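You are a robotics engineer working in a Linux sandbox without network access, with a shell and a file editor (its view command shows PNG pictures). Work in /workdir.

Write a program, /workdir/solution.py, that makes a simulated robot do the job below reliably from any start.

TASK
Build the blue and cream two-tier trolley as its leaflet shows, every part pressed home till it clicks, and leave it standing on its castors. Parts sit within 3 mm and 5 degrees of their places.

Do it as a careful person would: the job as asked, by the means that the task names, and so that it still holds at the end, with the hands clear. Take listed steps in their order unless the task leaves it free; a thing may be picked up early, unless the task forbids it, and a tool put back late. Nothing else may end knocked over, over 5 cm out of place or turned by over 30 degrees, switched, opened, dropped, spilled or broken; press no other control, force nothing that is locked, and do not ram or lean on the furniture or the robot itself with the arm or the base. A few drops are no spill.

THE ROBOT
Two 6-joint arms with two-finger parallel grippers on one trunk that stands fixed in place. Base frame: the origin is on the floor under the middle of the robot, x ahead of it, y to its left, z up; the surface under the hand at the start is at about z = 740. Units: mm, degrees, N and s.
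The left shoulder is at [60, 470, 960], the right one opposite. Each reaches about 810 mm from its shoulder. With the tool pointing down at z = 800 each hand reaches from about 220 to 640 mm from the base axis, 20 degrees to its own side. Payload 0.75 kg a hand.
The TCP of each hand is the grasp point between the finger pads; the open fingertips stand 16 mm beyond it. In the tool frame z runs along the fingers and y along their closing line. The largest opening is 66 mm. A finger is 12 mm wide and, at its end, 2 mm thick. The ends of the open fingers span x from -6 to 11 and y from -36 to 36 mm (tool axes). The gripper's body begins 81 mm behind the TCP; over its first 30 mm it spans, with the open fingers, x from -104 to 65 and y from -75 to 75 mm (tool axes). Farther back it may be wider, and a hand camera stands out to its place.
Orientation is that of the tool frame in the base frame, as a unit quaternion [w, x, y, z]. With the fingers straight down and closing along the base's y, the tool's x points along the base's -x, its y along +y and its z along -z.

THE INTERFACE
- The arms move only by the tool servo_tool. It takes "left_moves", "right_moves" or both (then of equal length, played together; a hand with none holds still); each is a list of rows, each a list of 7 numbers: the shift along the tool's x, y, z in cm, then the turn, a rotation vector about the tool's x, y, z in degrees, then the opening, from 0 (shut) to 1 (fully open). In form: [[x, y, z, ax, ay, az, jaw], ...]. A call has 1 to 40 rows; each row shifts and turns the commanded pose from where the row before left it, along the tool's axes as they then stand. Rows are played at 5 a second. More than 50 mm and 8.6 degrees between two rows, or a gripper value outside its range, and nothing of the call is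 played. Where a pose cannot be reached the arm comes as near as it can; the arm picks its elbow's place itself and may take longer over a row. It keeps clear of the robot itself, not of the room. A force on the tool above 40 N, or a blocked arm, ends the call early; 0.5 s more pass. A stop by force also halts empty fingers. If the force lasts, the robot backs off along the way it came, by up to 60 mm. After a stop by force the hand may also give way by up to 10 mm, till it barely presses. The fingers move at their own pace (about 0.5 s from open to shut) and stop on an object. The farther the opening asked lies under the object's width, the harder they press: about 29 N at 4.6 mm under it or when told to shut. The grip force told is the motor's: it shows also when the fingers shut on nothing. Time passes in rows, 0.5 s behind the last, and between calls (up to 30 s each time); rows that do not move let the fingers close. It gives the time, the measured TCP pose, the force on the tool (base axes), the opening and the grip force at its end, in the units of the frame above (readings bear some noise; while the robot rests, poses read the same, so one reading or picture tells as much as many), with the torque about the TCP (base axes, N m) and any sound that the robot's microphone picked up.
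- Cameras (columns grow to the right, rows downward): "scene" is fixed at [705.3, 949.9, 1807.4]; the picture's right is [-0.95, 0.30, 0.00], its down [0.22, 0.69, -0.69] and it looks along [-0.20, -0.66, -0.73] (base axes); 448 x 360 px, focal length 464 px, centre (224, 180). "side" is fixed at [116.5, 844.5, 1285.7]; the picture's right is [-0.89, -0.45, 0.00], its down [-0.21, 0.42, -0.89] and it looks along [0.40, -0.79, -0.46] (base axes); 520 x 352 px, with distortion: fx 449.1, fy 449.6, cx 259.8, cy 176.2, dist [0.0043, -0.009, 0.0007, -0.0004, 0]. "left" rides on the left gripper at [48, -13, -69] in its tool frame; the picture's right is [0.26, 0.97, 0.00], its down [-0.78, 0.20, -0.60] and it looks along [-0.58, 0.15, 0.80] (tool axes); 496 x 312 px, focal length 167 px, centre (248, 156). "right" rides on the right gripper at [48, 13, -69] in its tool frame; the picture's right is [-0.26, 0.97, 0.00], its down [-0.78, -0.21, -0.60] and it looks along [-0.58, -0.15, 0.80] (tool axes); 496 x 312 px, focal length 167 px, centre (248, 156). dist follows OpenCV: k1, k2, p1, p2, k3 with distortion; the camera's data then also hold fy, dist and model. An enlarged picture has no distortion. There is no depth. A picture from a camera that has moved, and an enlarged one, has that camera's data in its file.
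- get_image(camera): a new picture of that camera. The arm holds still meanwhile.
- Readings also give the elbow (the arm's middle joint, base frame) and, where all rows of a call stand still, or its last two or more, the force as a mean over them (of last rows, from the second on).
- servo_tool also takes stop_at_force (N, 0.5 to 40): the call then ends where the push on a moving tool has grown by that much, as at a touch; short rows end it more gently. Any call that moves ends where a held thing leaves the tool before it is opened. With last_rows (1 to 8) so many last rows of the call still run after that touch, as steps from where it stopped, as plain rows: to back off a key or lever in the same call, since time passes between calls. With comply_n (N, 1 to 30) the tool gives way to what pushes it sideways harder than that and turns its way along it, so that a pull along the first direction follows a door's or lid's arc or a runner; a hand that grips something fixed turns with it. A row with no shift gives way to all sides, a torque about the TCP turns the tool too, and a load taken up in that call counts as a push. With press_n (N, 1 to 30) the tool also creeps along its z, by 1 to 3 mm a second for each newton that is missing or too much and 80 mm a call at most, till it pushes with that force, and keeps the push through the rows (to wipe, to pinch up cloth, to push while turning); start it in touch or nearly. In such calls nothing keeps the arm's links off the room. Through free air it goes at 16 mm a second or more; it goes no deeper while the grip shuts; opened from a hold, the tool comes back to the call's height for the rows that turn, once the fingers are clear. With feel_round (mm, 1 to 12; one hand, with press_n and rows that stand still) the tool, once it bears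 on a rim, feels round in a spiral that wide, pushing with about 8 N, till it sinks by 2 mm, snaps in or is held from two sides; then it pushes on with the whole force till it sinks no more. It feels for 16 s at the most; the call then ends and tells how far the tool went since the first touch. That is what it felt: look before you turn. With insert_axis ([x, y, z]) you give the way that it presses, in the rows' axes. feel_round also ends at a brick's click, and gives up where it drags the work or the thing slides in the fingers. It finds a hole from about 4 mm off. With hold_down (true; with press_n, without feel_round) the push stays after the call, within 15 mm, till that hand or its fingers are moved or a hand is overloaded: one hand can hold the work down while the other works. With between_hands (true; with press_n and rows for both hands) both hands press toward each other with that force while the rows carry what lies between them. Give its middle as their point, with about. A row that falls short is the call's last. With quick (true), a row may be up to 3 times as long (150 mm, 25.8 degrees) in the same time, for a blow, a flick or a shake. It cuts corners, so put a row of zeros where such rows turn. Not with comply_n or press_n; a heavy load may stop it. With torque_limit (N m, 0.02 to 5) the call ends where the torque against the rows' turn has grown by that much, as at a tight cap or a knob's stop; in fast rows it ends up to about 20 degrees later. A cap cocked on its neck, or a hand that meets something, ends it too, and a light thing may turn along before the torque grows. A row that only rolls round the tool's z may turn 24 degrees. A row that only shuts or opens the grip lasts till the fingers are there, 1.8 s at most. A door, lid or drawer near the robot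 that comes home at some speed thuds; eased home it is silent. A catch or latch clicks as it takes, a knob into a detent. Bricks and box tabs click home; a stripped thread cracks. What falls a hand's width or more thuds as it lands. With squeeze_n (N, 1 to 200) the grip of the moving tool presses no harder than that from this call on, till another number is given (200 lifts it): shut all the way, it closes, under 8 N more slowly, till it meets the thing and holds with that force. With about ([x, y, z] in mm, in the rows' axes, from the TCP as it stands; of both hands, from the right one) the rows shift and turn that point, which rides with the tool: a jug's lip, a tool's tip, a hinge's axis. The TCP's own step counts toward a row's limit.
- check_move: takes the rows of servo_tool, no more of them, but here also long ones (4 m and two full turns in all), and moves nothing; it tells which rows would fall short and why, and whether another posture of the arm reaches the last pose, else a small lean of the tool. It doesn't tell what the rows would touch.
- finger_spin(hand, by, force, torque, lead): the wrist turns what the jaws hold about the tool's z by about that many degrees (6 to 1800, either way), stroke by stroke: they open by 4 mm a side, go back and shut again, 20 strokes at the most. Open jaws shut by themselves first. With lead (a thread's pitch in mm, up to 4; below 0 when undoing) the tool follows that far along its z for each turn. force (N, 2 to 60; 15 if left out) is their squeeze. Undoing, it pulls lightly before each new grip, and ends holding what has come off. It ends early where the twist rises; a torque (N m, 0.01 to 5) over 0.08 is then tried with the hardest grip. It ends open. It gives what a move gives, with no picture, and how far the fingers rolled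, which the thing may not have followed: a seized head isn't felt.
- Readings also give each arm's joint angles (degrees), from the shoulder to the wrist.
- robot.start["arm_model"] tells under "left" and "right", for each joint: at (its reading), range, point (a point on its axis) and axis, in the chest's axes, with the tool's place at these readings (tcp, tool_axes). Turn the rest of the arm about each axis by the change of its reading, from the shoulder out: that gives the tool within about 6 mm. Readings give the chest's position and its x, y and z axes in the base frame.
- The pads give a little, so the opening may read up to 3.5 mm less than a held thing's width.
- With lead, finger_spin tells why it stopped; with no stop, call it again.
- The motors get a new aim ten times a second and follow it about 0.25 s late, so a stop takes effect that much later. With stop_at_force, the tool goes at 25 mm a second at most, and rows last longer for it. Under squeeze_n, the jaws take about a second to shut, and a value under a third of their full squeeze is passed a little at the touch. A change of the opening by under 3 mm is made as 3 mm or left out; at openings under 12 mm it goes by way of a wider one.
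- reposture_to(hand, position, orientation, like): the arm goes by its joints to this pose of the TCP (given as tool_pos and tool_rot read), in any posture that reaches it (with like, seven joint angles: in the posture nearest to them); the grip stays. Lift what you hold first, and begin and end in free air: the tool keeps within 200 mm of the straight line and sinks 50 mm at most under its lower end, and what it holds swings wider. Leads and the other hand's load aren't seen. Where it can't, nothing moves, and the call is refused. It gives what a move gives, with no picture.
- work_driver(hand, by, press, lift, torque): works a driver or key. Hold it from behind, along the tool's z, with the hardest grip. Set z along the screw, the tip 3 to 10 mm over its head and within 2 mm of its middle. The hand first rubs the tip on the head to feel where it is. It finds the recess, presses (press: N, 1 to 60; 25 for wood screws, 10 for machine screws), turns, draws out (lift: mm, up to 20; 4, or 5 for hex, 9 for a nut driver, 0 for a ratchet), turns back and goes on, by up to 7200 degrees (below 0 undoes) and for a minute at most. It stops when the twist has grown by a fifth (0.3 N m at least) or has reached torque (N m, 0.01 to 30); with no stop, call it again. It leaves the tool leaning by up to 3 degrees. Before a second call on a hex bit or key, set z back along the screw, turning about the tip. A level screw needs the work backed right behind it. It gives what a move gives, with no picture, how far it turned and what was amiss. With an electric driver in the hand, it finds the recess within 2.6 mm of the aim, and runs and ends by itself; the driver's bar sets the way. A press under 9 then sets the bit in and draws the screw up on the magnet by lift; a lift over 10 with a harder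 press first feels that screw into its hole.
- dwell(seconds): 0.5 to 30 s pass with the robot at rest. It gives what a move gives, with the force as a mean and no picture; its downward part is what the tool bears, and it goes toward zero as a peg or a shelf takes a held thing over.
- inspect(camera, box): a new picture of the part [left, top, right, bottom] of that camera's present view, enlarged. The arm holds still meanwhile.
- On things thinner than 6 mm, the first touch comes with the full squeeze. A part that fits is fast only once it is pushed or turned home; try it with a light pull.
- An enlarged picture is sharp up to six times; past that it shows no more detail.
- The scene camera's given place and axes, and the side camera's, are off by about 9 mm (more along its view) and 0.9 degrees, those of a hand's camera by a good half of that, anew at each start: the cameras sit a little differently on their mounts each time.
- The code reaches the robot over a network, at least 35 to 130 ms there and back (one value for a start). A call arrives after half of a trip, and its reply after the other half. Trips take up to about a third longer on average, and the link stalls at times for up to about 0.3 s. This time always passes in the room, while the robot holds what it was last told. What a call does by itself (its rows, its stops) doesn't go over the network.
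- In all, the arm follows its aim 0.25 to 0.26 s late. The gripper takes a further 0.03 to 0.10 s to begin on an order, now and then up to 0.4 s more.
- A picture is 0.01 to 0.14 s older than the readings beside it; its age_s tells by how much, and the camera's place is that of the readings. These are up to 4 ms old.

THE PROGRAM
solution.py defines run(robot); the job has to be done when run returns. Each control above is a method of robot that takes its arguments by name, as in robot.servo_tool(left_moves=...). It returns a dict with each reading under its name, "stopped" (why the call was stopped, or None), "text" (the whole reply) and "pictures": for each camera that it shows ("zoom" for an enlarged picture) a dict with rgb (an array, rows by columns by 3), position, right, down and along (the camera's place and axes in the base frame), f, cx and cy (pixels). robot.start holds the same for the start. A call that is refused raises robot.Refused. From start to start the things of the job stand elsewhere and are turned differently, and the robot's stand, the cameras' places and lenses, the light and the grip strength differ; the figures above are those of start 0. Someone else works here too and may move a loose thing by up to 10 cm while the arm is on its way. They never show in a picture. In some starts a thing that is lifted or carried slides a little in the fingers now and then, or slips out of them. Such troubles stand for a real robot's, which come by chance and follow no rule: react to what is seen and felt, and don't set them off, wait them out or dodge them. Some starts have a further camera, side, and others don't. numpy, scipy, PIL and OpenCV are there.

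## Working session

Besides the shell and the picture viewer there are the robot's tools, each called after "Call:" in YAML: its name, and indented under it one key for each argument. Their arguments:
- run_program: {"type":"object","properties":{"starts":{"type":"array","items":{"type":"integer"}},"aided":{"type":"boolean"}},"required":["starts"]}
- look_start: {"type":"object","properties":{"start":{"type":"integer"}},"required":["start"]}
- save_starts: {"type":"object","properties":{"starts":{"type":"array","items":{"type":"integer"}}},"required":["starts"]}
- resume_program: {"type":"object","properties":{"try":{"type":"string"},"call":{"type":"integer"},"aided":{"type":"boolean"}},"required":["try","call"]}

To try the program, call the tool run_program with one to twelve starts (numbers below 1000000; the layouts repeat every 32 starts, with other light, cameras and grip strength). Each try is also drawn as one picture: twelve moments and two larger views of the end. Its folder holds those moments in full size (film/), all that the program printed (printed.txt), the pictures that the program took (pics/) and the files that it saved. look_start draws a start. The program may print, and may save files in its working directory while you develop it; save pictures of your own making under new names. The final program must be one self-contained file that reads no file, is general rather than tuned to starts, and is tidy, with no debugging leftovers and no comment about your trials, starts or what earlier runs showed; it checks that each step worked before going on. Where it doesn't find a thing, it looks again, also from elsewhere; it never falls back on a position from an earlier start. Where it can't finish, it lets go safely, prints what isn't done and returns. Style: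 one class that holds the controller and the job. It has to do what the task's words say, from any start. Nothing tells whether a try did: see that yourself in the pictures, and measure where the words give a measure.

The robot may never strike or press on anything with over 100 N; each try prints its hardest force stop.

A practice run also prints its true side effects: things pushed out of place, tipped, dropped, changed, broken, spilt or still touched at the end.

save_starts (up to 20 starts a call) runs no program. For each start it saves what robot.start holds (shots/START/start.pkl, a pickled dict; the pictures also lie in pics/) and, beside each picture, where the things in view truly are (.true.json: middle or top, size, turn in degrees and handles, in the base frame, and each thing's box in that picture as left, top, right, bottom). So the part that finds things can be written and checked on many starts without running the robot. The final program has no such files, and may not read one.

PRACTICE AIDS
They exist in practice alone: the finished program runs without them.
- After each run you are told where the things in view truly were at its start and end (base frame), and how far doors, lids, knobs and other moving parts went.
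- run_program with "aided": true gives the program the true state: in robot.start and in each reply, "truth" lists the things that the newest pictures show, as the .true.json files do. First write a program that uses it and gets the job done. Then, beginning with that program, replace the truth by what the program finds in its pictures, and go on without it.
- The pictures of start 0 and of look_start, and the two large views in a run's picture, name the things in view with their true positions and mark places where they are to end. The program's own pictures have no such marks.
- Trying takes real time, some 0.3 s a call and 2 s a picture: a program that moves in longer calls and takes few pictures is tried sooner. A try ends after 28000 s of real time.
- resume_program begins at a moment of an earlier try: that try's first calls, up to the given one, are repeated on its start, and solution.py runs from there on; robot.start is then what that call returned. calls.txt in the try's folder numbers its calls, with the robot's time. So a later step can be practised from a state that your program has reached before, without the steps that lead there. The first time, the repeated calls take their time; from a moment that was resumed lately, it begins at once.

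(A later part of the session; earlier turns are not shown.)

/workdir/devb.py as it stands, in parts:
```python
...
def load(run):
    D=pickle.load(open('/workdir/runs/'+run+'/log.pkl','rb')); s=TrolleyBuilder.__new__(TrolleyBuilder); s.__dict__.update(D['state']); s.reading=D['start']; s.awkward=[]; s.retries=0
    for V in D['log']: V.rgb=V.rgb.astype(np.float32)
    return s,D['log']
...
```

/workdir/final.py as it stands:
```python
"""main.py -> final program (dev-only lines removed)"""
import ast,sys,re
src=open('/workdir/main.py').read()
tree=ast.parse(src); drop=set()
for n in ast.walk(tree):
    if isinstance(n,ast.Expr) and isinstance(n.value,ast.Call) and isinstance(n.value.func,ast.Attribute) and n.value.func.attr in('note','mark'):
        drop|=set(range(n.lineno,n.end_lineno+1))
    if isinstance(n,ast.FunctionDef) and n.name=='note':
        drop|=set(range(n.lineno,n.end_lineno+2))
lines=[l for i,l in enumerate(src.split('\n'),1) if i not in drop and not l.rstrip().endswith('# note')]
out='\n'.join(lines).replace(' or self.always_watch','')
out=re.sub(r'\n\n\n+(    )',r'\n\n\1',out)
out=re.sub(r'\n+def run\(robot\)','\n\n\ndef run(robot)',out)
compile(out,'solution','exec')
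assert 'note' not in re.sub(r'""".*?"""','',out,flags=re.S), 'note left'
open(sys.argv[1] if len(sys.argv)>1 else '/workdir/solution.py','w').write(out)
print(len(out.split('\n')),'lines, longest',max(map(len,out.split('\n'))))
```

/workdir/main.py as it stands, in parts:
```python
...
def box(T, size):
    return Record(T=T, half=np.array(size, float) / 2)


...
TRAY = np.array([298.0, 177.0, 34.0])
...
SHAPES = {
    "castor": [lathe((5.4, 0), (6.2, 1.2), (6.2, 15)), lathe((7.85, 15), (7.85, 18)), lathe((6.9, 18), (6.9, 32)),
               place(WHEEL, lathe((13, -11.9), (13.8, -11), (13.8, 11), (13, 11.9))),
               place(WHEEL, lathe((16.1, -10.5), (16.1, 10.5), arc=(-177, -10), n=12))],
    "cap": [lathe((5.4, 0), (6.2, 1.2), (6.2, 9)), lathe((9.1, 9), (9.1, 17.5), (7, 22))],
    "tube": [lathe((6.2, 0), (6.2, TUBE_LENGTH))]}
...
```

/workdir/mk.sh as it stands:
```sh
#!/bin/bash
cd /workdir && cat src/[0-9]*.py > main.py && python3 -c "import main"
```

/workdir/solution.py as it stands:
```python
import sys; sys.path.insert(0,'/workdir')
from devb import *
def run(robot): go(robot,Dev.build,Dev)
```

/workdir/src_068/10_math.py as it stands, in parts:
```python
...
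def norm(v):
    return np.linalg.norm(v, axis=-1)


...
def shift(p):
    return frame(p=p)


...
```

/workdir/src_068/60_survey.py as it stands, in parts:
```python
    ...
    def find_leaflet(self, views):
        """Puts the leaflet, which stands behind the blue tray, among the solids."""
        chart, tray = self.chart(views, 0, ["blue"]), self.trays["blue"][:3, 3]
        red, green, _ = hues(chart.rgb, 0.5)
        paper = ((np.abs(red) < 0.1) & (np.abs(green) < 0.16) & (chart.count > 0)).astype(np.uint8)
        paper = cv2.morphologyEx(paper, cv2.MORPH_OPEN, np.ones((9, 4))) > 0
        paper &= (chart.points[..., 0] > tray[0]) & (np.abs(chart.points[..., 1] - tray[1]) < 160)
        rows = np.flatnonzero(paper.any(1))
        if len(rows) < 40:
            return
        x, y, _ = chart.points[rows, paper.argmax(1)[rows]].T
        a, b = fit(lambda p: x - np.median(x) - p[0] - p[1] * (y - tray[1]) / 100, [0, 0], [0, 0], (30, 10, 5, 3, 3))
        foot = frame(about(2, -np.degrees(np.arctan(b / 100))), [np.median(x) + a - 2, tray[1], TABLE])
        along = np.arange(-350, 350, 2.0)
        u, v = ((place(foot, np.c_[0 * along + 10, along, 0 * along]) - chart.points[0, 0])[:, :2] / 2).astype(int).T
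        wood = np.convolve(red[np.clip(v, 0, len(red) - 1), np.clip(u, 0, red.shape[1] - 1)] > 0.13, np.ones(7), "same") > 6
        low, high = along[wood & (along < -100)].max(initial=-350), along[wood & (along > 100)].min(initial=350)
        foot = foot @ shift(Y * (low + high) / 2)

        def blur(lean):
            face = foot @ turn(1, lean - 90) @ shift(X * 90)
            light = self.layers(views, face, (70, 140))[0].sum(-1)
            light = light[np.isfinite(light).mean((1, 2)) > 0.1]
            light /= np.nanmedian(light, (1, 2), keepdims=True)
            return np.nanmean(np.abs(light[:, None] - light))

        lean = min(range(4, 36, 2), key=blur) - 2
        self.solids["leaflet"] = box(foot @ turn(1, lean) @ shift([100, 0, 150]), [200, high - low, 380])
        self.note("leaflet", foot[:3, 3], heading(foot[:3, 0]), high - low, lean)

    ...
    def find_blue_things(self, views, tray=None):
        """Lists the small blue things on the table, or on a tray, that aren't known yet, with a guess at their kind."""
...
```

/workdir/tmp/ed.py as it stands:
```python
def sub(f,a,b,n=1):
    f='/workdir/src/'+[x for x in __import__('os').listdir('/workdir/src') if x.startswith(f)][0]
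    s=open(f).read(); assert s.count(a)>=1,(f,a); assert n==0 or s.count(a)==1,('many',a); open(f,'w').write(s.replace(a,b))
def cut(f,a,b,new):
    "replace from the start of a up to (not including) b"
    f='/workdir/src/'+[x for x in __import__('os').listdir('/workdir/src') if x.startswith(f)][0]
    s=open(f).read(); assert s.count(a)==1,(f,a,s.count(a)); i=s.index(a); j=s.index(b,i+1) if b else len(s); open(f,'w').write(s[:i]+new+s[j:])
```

```bash
cd /workdir && ./py - <<'E'
from devb import *
s,L=load('069_start157')
print([ (i,L[i].tag) for i in range(314,345)])
def run(views,newbox):
    V=L[views[0]]
    s.solids=dict(V.solids); s.parts={}; s.stacked=True
    for k in list(s.solids):
        if k.startswith('part'): del s.solids[k]
    s.trays={'blue':s.solids['blue'].T@shift([0,0,-TRAY[2]/2]),'cream':s.solids['cream'].T@shift([0,0,-TRAY[2]/2])}
    s.fitted={'castor':{0,1,2,3},'tube':{0,1,2,3},'cap':{1,2,3}}
    if newbox:
        b=s.solids['leaflet']; s.solids['leaflet']=box(b.T@shift([0,0,20]),[200,2*b.half[1],340])
    out=[]; s.note=lambda *a: out.append(a)
    s.front=s.front or 215
    s.find_blue_things([L[i] for i in views])
    return out
for views in (range(316,324),range(324,331),range(334,342)):
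    views=[i for i in views if L[i].tag=='scan']
    for nb in (0,1): print(views,nb,run(views,nb))
E
```

```text
[(314, 'sight_tray'), (315, 'scan'), (316, 'scan'), (317, 'scan'), (318, 'scan'), (319, 'scan'), (320, 'scan'), (321, 'scan'), (322, 'scan'), (323, 'scan'), (324, 'scan'), (325, 'scan'), (326, 'scan'), (327, 'scan'), (328, 'scan'), (329, 'scan'), (330, 'scan'), (331, 'search_trays'), (332, 'search_trays'), (333, 'search_trays'), (334, 'scan'), (335, 'scan'), (336, 'scan'), (337, 'scan'), (338, 'scan'), (339, 'scan'), (340, 'scan'), (341, 'scan'), (342, 'search_trays'), (343, 'search_trays'), (344, 'search_trays')]
[316, 317, 318, 319, 320, 321, 322, 323] 0 []
[316, 317, 318, 319, 320, 321, 322, 323] 1 [('thing', None, array([ 642.43, -231.48,  750.  ]), np.int64(444), np.float32(91.728516))]
[324, 325, 326, 327, 328, 329, 330] 0 []
[324, 325, 326, 327, 328, 329, 330] 1 [('thing', None, array([ 642.61, -230.51,  750.  ]), np.int64(380), np.float32(114.265625))]
[334, 335, 336, 337, 338, 339, 340, 341] 0 []
[334, 335, 336, 337, 338, 339, 340, 341] 1 [('thing', None, array([ 642.75, -230.73,  750.  ]), np.int64(408), np.float32(101.78125))]
```

```bash
cd /workdir && ./py - <<'E'
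from ed import *
sub('60','shift([100, 0, 150]), [200, high - low, 380])','shift([100, 0, 170]), [200, high - low, 340])')
E
./mk.sh && cat > tmp/lf.py <<'E'
import sys,re
from devb import *
for run in sys.argv[1:]:
    s,L=load(run)
    groups=[];cur=[]
    for i,V in enumerate(L):
        if V.tag=='scan': cur.append(i)
        elif cur: groups.append(cur); cur=[]
    res=[]
    for g in groups[1:]:
        r=[]
        for nb in (0,1):
            V=L[g[0]]
            s.solids={k:v for k,v in V.solids.items() if not k.startswith('part')}; s.parts={}
            s.stacked='cream' in s.solids and s.solids['cream'].T[2,3]>900
            s.trays={k:s.solids[k].T@shift([0,0,-TRAY[2]/2]) for k in('blue','cream') if k in s.solids}
            s.fitted={k:set() for k in SHAPES}
            if nb:
                b=s.solids['leaflet']; s.solids['leaflet']=box(b.T@shift([0,0,20]),[200,2*b.half[1],340])
            out=[]; s.note=lambda *a: out.append(a)
            s.find_blue_things([L[i] for i in g]); r.append(out)
        if len(r[0])!=len(r[1]): res.append((g[0],[(a[2][:2].round().tolist(),int(a[3])) for a in r[1] if all(norm(a[2]-b[2])>10 for b in r[0])],len(r[0]),len(r[1])))
    print(run,len(groups),res,flush=True)
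E
./py tmp/lf.py $(ls runs | grep -E '^06[789]_start')
```

```text
Traceback (most recent call last):
  File "/workdir/tmp/lf.py", line 21, in <module>
    s.find_blue_things([L[i] for i in g]); r.append(out)
    ~~~~~~~~~~~~~~~~~~^^^^^^^^^^^^^^^^^^^
  File "/workdir/main.py", line 1496, in find_blue_things
    blue = ((navyness if tray == "blue" else blueness)(chart.rgb) > 0) & (chart.points[..., 0] > self.front)
                                                                                                 ^^^^^^^^^^
AttributeError: 'TrolleyBuilder' object has no attribute 'front'
```

```bash
cd /workdir && sed -i "s/    groups=\[\];cur=\[\]/    groups=[];cur=[]; s.front=float(re.search(r'\\\\] table (\\\\S+)',open('runs\/%s\/notes.txt'%run).read()).group(1))/" tmp/lf.py && sed -n 4,6p tmp/lf.py && ./py tmp/lf.py $(ls runs | grep -E '^06[789]_start')
```

```text
    s,L=load(run)
    groups=[];cur=[]; s.front=float(re.search(r'\] table (\S+)',open('runs/%s/notes.txt'%run).read()).group(1))
    for i,V in enumerate(L):
067_start136 3 []
067_start137 3 []
067_start138 3 []
067_start139 3 []
067_start140 6 []
067_start141 3 []
067_start142 18 []
067_start163 5 []
068_start143 3 []
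068_start144 3 []
068_start145 3 []
068_start146 3 []
068_start147 3 [(53, [([664.0, -94.0], 384)], 5, 6)]
068_start148 4 []
068_start149 3 []
068_start174 5 []
069_start150 3 []
069_start151 3 []
069_start152 4 []
069_start153 3 []
069_start154 3 []
069_start155 4 []
069_start156 4 []
069_start157 21 [(49, [([620.0, -12.0], 324)], 5, 6), (193, [([641.0, -232.0], 376)], 3, 4), (272, [([643.0, -232.0], 420)], 3, 4), (315, [([642.0, -231.0], 392)], 0, 1), (334, [([643.0, -231.0], 408)], 0, 1), (345, [([641.0, -231.0], 400)], 0, 1), (357, [([643.0, -231.0], 372)], 0, 1), (377, [([643.0, -231.0], 420)], 0, 1), (396, [([643.0, -231.0], 412)], 0, 1), (407, [([642.0, -230.0], 388)], 0, 1), (419, [([643.0, -232.0], 408)], 0, 1), (439, [([641.0, -231.0], 388)], 0, 1), (458, [([642.0, -231.0], 408)], 0, 1), (469, [([642.0, -231.0], 368)], 0, 1), (481, [([643.0, -231.0], 388)], 0, 1), (501, [([642.0, -231.0], 348)], 0, 1)]
```

```bash
cd /workdir && grep -E "leaflet|thing|examine" runs/068_start147/notes.txt | cut -c1-130 | grep -E "leaflet|\[ ?6[0-9][0-9]\." | head; echo; grep -E "leaflet|thing|examine" runs/069_start157/notes.txt | cut -c1-130 | grep -E "leaflet|\[ ?6[0-9][0-9]\." | head
```

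```text
[110 t122 v33] leaflet [ 698.   -113.71  740.  ] 0.0 460.0 22
[113 t128 v34] thing None [658.62 -94.85 750.  ] 244 80.42
[330 t446 v72] examine cap True 1.68 [659.85 -94.13 750.17] [-0.99 -0.15  0.06] [ 0.15 -0.99  0.03]
[436 t610 v89] examine cap True 1.8 [659.8  -94.09 750.36] [-0.99 -0.15  0.04] [ 0.15 -0.99  0.03]

[105 t113 v32] leaflet [657.62 -39.53 740.  ] -0.06 448.0 22
[108 t120 v33] thing None [618.68 -11.9  750.  ] 236 55.38
[264 t350 v60] examine cap True 1.71 [619.71 -14.71 750.04] [-0.3  -0.95  0.09] [ 0.94 -0.31 -0.17]
[412 t562 v87] examine cap True 1.81 [619.89 -14.72 749.97] [-0.31 -0.95  0.06] [ 0.95 -0.31  0.05]
[521 t696 v117] examine cap True 1.83 [620.03 -14.57 749.82] [-0.3  -0.95  0.05] [ 0.95 -0.3  -0.  ]
[1710 t2359 v310] examine cap True 1.88 [ 610.63 -338.79  749.22] [-0.71  0.7   0.05] [-0.67 -0.69  0.26]
[2499 t3249 v528] thing None [ 637.69 -227.08  750.  ] 104 32.1
[2518 t3270 v534] examine cap True 1.87 [ 641.4  -229.35  749.59] [-0.16  0.99 -0.04] [-0.98 -0.17 -0.12]
```

```bash
cd /workdir && python3 final.py tmp/final_solution.py && sed -n 1,400p tmp/final_solution.py
```

```text
2497 lines, longest 143
"""Builds the two-tier trolley: castors, turn over, tubes, upper tray, end caps.

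Lengths are in mm, angles in degrees and forces in N; a pose is a 4 x 4 matrix.
The arms calibrate themselves on the pinwheel pattern of the blue tray, and all
places are measured in the frame that results, with the table top at TABLE.
"""
from itertools import product
from types import SimpleNamespace as Record

import cv2
import numpy as np
from scipy.spatial import cKDTree
from scipy.spatial.transform import Rotation

X, Y, Z = np.eye(3)
HANDS = ("left", "right")
SIDE = {"left": 1, "right": -1}
OTHER = {"left": "right", "right": "left"}
TABLE = 740.0


# ---------------------------------------------------------------- geometry

def rot(vector):
    return Rotation.from_rotvec(np.asarray(vector, float), degrees=True).as_matrix()


def rotvec(R):
    return Rotation.from_matrix(R).as_rotvec(degrees=True)


def about(axis, angle):
    """Rotation matrices about coordinate axis 0, 1 or 2."""
    angle = np.radians(angle)
    R = np.zeros(np.shape(angle) + (3, 3))
    i, j = (axis + 1) % 3, (axis + 2) % 3
    R[..., axis, axis] = 1
    R[..., i, i] = R[..., j, j] = np.cos(angle)
    R[..., j, i] = np.sin(angle)
    R[..., i, j] = -np.sin(angle)
    return R


def norm(v):
    return np.linalg.norm(v, axis=-1)


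def unit(v):
    return np.asarray(v, float) / norm(v)[..., None]


def heading(v):
    return np.degrees(np.arctan2(v[..., 1], v[..., 0]))


def frame(R=np.eye(3), p=(0, 0, 0)):
    R, p = np.asarray(R, float), np.asarray(p, float)
    T = np.zeros(np.broadcast_shapes(R.shape[:-2], p.shape[:-1]) + (4, 4))
    T[..., :3, :3], T[..., :3, 3], T[..., 3, 3] = R, p, 1
    return T


def shift(p):
    return frame(p=p)


def turn(axis, angle):
    return frame(about(axis, angle))


def twist(x):
    return frame(rot(x[:3]), x[3:6])


def inv(T):
    R = np.swapaxes(T[..., :3, :3], -1, -2)
    return frame(R, -(R @ T[..., :3, 3:])[..., 0])


def place(T, points):
    """Points given in the axes of T (one pose or many), in the outer axes."""
    points = np.asarray(points, float)
    origin = T[..., None, :3, 3] if points.ndim > 1 else T[..., :3, 3]
    return points @ np.swapaxes(T[..., :3, :3], -1, -2) + origin


def between(A, B, n):
    """n poses on the straight way from A (left out) to B."""
    s = np.arange(1, n + 1)[:, None] / n
    R = rot(s * rotvec(B[:3, :3] @ A[:3, :3].T)) @ A[:3, :3]
    return frame(R, A[:3, 3] + s * (B[:3, 3] - A[:3, 3]))


def squared(R):
    u, _, vt = np.linalg.svd(R)
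    return u @ vt


def flat(xy, z=0.0):
    return np.c_[xy, np.full(len(xy), z)]


def grid(*values):
    """The columns of all combinations of the values."""
    return np.array(list(product(*values)), float).T


def box(T, size):
    return Record(T=T, half=np.array(size, float) / 2)


def box_distance(solid, points):
    d = np.abs((points - solid.T[:3, 3]) @ solid.T[:3, :3]) - solid.half
    return norm(np.maximum(d, 0)) + np.minimum(d.max(-1), 0)


def fit(residual, x, weights, scales, step=0.02):
    """Robust Gauss-Newton fit with a prior that pulls x to zero."""
    x, weights = np.array(x, float), np.asarray(weights, float)
    for scale in scales:
        r = residual(x)
        J = np.array([residual(x + d) - r for d in step * np.eye(len(x))]) / step
        Jw = J / (1 + (r / scale) ** 2) ** 2
        x -= np.linalg.solve(Jw @ J.T + np.diag(weights ** 2 + 1e-3), Jw @ r + weights ** 2 * x)
    return x


# ---------------------------------------------------------------- the arms

UPPER_ARM, FOREARM, HAND = np.array([59.55, 0, 300]), 300.0, 199.75
JOINT_RANGE = np.array([[-172, 172], [-100, 69.3], [28, 172], [-168, 168], [-100, 121], [-168, 168]])
JOINT_SIGN = {"left": np.array([-1, 1, 1, -1, 1, -1]), "right": np.ones(6)}
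SAG = np.array([0, 0.158, 0.17, 1.3, 1.1, 0])            # degrees per N m of own weight
GIVE = np.array([1.33, 0.21, 0.23, 3.0, 1.3, 3.0])       # degrees per N m of load
FRICTION = np.array([0.22, 0.25, 0.27, 0.1, 0.07, 0.26])  # degrees by which a joint trails,
DRAG = np.array([0, 0.064, 0.055, 0, 0, 0])               # and how many more per N m
STILL = np.array([0.015, 0.015, 0.025, 0.03, 0.02, 0.1])  # steps too small to turn a joint round for
REACH = 596.0  # of the wrist
OPENING = 66.0
NO_LOAD = np.zeros((0, 4))
PLATFORM = (410, 2000, 1690)  # what the arms stand on, as a box round the origin
IMAGE_SIZE = np.array([496, 312])


def chain(q):
    """Elbow, wrist and tool pose from the shoulder, for joint angles q."""
    base = about(2, q[..., 0])
    elbow = base @ about(1, q[..., 1]) @ UPPER_ARM
    forearm = base @ about(1, q[..., 1] + q[..., 2])
    wrist = elbow + FOREARM * forearm[..., 2]
    R = forearm @ about(2, q[..., 3]) @ about(1, q[..., 4]) @ about(2, q[..., 5])
    return elbow, wrist, frame(R, wrist + HAND * R[..., 2])


def unchain(T, flip):
    """Joint angles for tool poses T (nan out of reach); flip is the sign of the wrist's bend."""
    R = T[..., :3, :3]
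    wrist = T[..., :3, 3] - HAND * R[..., 2]
    upper, far = norm(UPPER_ARM), norm(wrist)
    crank = np.degrees(np.arctan2(UPPER_ARM[0], UPPER_ARM[2]))
    with np.errstate(invalid="ignore"):
        bend = np.arccos((far ** 2 - upper ** 2 - FOREARM ** 2) / (2 * upper * FOREARM))
        rise = np.arccos((far ** 2 + upper ** 2 - FOREARM ** 2) / (2 * upper * far))
    q1 = heading(wrist)
    q2 = np.degrees(np.arctan2(norm(wrist[..., :2]), wrist[..., 2]) - rise) - crank
    q3 = np.degrees(bend) + crank
    M = np.swapaxes(about(2, q1) @ about(1, q2 + q3), -1, -2) @ R
    q4 = heading(flip * M[..., :2, 2])
    q5 = np.degrees(np.arctan2(flip * norm(M[..., :2, 2]), M[..., 2, 2]))
    q6 = np.degrees(np.arctan2(flip * M[..., 2, 1], -flip * M[..., 2, 0]))
    return np.stack([q1, q2, q3, q4, q5, q6], -1)


def allowed(q):
    return ((q > JOINT_RANGE[:, 0]) & (q < JOINT_RANGE[:, 1])).all(-1)


def strain(q):
    """A cost for postures near full stretch, near a joint's end or with a straight wrist."""
    ends = np.minimum(q - JOINT_RANGE[:, 0], JOINT_RANGE[:, 1] - q)
    bend = np.abs(q[..., 4])
    cost = 30 * (np.clip(1 - ends / [20, 20, 36, 20, 20, 20], 0, 1) ** 2).sum(-1) + 40 * np.clip(2 - bend / 18, 0, 2) ** 2
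    return np.where(allowed(q) & (bend > 13), cost + 0.08 * np.abs(q[..., 3]), np.inf)


def weight_torque(q):
    """What the arm's own weight asks of each joint, in N m."""
    elbow, wrist, T = chain(q)
    pitch = about(2, q[..., 0])[..., 1]
    bend = (about(2, q[..., 0]) @ about(1, q[..., 1] + q[..., 2]) @ about(2, q[..., 3]))[..., 1]
    hand = 53 * T[..., :3, 2]
    forearm = hand + 1.2 * (wrist - elbow)
    moments = [0 * hand, forearm + 2.01 * elbow, forearm, hand, hand, 0 * hand]
    axes = [pitch, pitch, pitch, unit(wrist - elbow), bend, bend]
    return np.stack([9.81e-3 * (np.cross(Z, m) * a).sum(-1) for m, a in zip(moments, axes)], -1)


def jacobian(q, point):
    """How a point of the tool moves with each joint, in mm per degree."""
    p = place(chain(q + np.r_[np.zeros((1, 6)), 0.01 * np.eye(6)])[2], point)
    return (p[1:] - p[0]).T / 0.01


def torques(q, point, force):
    """What the joints must add, in N m, for a point of the tool to exert a force."""
    return np.degrees(force @ jacobian(q, point)) / 1000


def command_for(q, sense, load=0):
    """What the joints must be told so that, moving in that sense, they reach q and exert a load."""
    weight = weight_torque(q)
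    return q - SAG * weight + GIVE * load + sense * (FRICTION + DRAG * np.abs(load - weight))


def camera_mount(hand):
    s = SIDE[hand]
    axes = [[0.2565 * s, 0.9665, 0], [-0.776, 0.205 * s, -0.5965], [-0.576, 0.1543 * s, 0.8025]]
    return frame(squared(np.array(axes).T), [48, -13.3 * s, -69.5])


def pointing(yaw, tilt, roll=0):
    """Tool axes: fingers down, then tilted toward the heading yaw, then rolled about themselves."""
    return about(2, yaw) @ about(1, -np.asarray(tilt)) @ np.diag([-1.0, 1, -1]) @ about(2, roll)


def hand_spheres(hand, opening):
    """Spheres (x, y, z, radius) that cover the gripper, with a margin that grows from the tips."""
    spheres = []
    for z, side in product((15, 11, 6, 0, -8, -18, -30, -44, -60), (1, -1)):
        radius = np.interp(z, [-60, -30, 0, 15], [13, 10.5, 3.2, 1.2])
        low, high = np.interp(z, [-60, -30, 15], [-24, -18, -2.5]), np.interp(z, [-60, -30, 15], [31, 20, 9.5])
        y = side * (opening / 2 + radius + 0.05 * (16 - z))
        for x in np.linspace(low + radius, high - radius, 3):
            spheres.append([x, y, z, radius + 0.04 * (15 - z)])
    spheres += [[x, y, -96, 29] for x, y in product((-13, 13), (-54, -27, 0, 27, 54))]
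    spheres += [[50, y - 13 * SIDE[hand], -82, 24] for y in (-10, 10)]
    spheres += [[-55, 0, -114, 33], [-84, 0, -118, 33], [0, 0, -135, 40], [0, 0, -170, 40]]
    return np.array(spheres)


def hands_gap(hand, poses):
    """The gap between a shut hand and the other, a little open, at each of some poses in its axes."""
    own, other = hand_spheres(hand, 12), hand_spheres(OTHER[hand], 26)
    return (norm(place(poses, other[:, :3])[:, :, None] - own[:, :3]) - other[:, 3:] - own[:, 3]).min((1, 2))


# ---------------------------------------------------------------- the trays
# A tray's frame lies in the middle of its underside: x along it, z toward its rim.

TRAY = np.array([298.0, 177.0, 34.0])
FLOOR = 2.5  # where the pattern seems to lie when it is seen from the open side
SOCKETS = np.array([[x, y, 0] for x, y in product((140.3, -140.3), (79.6, -79.6))])
WALLS = np.array([147.8, 87.3])
CASTOR_HEIGHT = 35.1
PITCH = np.array([33.84, 30.82])
PETALS = 9.15 * about(2, 32.5 + 90 * np.arange(4))[:, :2, 0]
CELLS = np.array(list(product(range(-8, 16), range(-8, 13), range(4))))
LATTICE = (CELLS[:, :2] - [3.5, 2]) * PITCH + PETALS[CELLS[:, 2]]
LATTICE_TREE = cKDTree(LATTICE)


def punched(i, j):
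    """Whether the floor has a pinwheel in cell (i, j)."""
    return (i >= 0) & (i < 8) & (j >= 0) & (j < 5) & ~((j == 2) & ((i == 3) | (i == 4)))


def tray_box(T):
    return box(T @ shift(Z * TRAY[2] / 2), TRAY)


def project(view, points):
    p = place(inv(view.T), points)
    return view.centre + view.f * p[..., :2] / np.maximum(p[..., 2:], 1)


def onto(view, plane, pixels):
    """Where the pixels' rays meet the plane z = 0 of a frame, in that frame."""
    T = inv(plane) @ view.T
    rays = flat((pixels - view.centre) / view.f, 1) @ T[:3, :3].T
    return (T[:3, 3] - rays * (T[2, 3] / rays[:, 2:]))[:, :2]


def rectify(view, plane, extent, scale):
    """The picture as it lies on a plane, within +-extent, and where it covers the plane."""
    u, v = np.meshgrid(*(np.arange(-e, e, 1 / scale, dtype=np.float32) for e in extent))
    T = (inv(view.T) @ plane).astype(np.float32)
    x, y, z = (T[i, 0] * u + T[i, 1] * v + T[i, 3] for i in range(3))
    u, v = (np.float32(c - 0.5) + np.float32(view.f) * a / np.maximum(z, 1) for c, a in zip(view.centre, (x, y)))
    height, width = view.rgb.shape[:2]
    seen = (z > 20) & (u > 0) & (u < width - 1) & (v > 0) & (v < height - 1)
    image = cv2.remap(view.rgb, np.clip(u, -1, width), np.clip(v, -1, height), cv2.INTER_LINEAR,
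                      borderMode=cv2.BORDER_REPLICATE)
    return image.astype(np.float32), seen


def refine_plane(view, plane, points, pixels):
    K = np.array([[view.f, 0, view.centre[0]], [0, view.f, view.centre[1]], [0, 0, 1]])
    T = inv(view.T) @ plane
    r, t = cv2.solvePnPRefineLM(flat(points), np.ascontiguousarray(pixels), K, None,
                                cv2.Rodrigues(T[:3, :3])[0], T[:3, 3:].copy())
    return view.T @ frame(cv2.Rodrigues(r)[0], t.ravel())


def petal_spots(view, plane, extent=(230, 230), scale=1.5):
    """The middles of petal-sized dark spots, on the plane."""
    image, seen = rectify(view, plane, extent, scale)
    light = cv2.GaussianBlur(image[..., 2], (0, 0), 0.7)
    ground = cv2.morphologyEx(light, cv2.MORPH_CLOSE, np.ones((int(11 * scale) | 1,) * 2))
    dark = (light < 0.78 * (ground + 1)) | ~seen
    _, _, stats, middles = cv2.connectedComponentsWithStats(dark.astype(np.uint8), connectivity=4)
    area = stats[:, 4] / scale ** 2
    return middles[(area > 22) & (area < 100) & (stats[:, 2:4].max(1) < 17 * scale)] / scale - extent


def seed_lattice(spots, tree, seed):
    """Lays the lattice on the spots round one of them: (pose in the plane, spots, lattice points)."""
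    near = np.array(tree.query_ball_point(spots[seed], 42))
    offsets = (spots[near] - spots[seed]) @ [1, 1j]
    best, least = None, np.inf
    for neighbour, petal, way in product(tree.query(spots[seed], 3)[1][1:], (0, 1), (1, -1)):
        home = LATTICE[(CELLS == [3, 2, petal]).all(1)][0]
        spin = (PETALS[(petal + way) % 4] - PETALS[petal]) @ [1, 1j] / ((spots[neighbour] - spots[seed]) @ [1, 1j])
        turned = offsets * spin / abs(spin)
        miss, index = LATTICE_TREE.query(np.c_[turned.real, turned.imag] + home)
        if (miss < 5).sum() < 8:
            continue
        affine = np.linalg.lstsq(flat(spots[near][miss < 5], 1), LATTICE[index[miss < 5]], rcond=None)[0]
        miss, index = LATTICE_TREE.query(flat(spots[near], 1) @ affine)
        cost = np.minimum(miss, 3).mean() + 8 * np.abs(np.linalg.svd(affine[:2])[1] - 1).sum()
        if cost < least and (miss < 3).sum() >= 8:
            pose = shift([*spots[seed], 0]) @ turn(2, -np.degrees(np.angle(spin))) @ shift([*-home, 0])
            best, least = (pose, near[miss < 3], index[miss < 3]), cost
    return best


def find_pattern(view, guess):
    """The pose of a tray's pattern near the plane of guess, or None."""
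    spots = petal_spots(view, guess)
    if len(spots) < 20:
        return None
    pixels, tree = project(view, place(guess, flat(spots))), cKDTree(spots)
    regular = np.abs(tree.query(spots, 3)[0][:, 1:] - 13).max(1) < 2.5
    crowd = regular * np.array([len(near) for near in tree.query_ball_point(spots, 36)])
    used, cells, pose = np.zeros(len(spots), bool), None, None
    for seed in np.argsort(-crowd)[:10]:
        start = None if used[seed] or used.mean() > 0.7 else seed_lattice(spots, tree, seed)
        if start is None:
            continue
        T = refine_plane(view, guess @ start[0], LATTICE[start[2]], pixels[start[1]])
        for radius, tolerance in ((60, 3), (90, 3), (140, 2.5), (400, 2.5), (400, 1.3)):
            miss, index = LATTICE_TREE.query(onto(view, T, pixels))
            good = (miss < tolerance) & (norm(spots - spots[seed]) < radius)
            if good.sum() < 8:
                break
            T = refine_plane(view, T, LATTICE[index[good]], pixels[good])
        if good.sum() > max(used.sum(), 19):
            used, cells, pose = good, index[good], T
    if pose is None:
        return None
    (i, j), expected = CELLS[cells, :2].T, place(inv(pose), guess[:3, 3])[:2]
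    ranking = sorted(((punched(i - a, j - b).sum() - norm(PITCH * [a, b] - expected) / 25, a, b)
                      for a, b in product(range(-5, 6), range(-4, 5))), reverse=True)
    score, a, b = ranking[0]
    inside = punched(i - a, j - b)
    points, pixels = LATTICE[cells[inside]] - PITCH * [a, b], pixels[used][inside]
    pose = refine_plane(view, pose @ shift([*PITCH * [a, b], 0]), points, pixels)
    if pose[:3, 0] @ guess[:3, 0] < 0:
        pose, points = pose @ turn(2, 180), -points
    return Record(T=pose, points=points, pixels=pixels, view=view, lead=score - ranking[1][0])


def level(T, height):
    """The pose of a tray that lies flat at that height, either way up."""
    return frame(about(2, heading(T[:3, 0])) @ about(0, 180 * (T[2, 2] < 0)), [*T[:2, 3], height])


# ---------------------------------------------------------------- the small parts
# A part's frame lies at the end that goes into a socket, z along the part. A castor's wheel
# trails toward x and turns about y. Shapes are lists of convex pieces.

def lathe(*profile, arc=(0, 345), n=24):
    circle = about(2, np.linspace(*arc, n))[:, :2, 0]
    return np.vstack([flat(radius * circle, z) for radius, z in profile])


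AXLE = np.array([8.5, 0, 36.3])
WHEEL = frame(np.c_[X, Z, -Y], AXLE)
TUBE_LENGTH, TUBE_PITCH, TUBE_HEIGHTS = 180.0, 45.0, (22.0, 6.2)
END_FOR_END = shift(Z * TUBE_LENGTH) @ turn(0, 180)
SHAPES = {
    "castor": [lathe((5.4, 0), (6.2, 1.2), (6.2, 15)), lathe((7.85, 15), (7.85, 18)), lathe((6.9, 18), (6.9, 32)),
               place(WHEEL, lathe((13, -11.9), (13.8, -11), (13.8, 11), (13, 11.9))),
               place(WHEEL, lathe((16.1, -10.5), (16.1, 10.5), arc=(-177, -10), n=12))],
    "cap": [lathe((5.4, 0), (6.2, 1.2), (6.2, 9)), lathe((9.1, 9), (9.1, 17.5), (7, 22))],
    "tube": [lathe((6.2, 0), (6.2, TUBE_LENGTH))]}
MIDDLE = {"castor": np.array([5, 0, 28.0]), "cap": np.array([0, 0, 14.0]), "tube": Z * TUBE_LENGTH / 2}
RESTS = {  # the ways in which a part comes to lie, the usual one first
    "castor": [about(1, pitch) for pitch in (59, -91, 0, 15, 35)] + [about(0, 90), about(0, -90)],
    "cap": [about(1, 90), np.eye(3), about(1, 180)]}
BLOCKS = {"cap strip": (50, (200, 44, 14)), "castor block": (60, (236, 56, 22))}  # hole pitch, size
```

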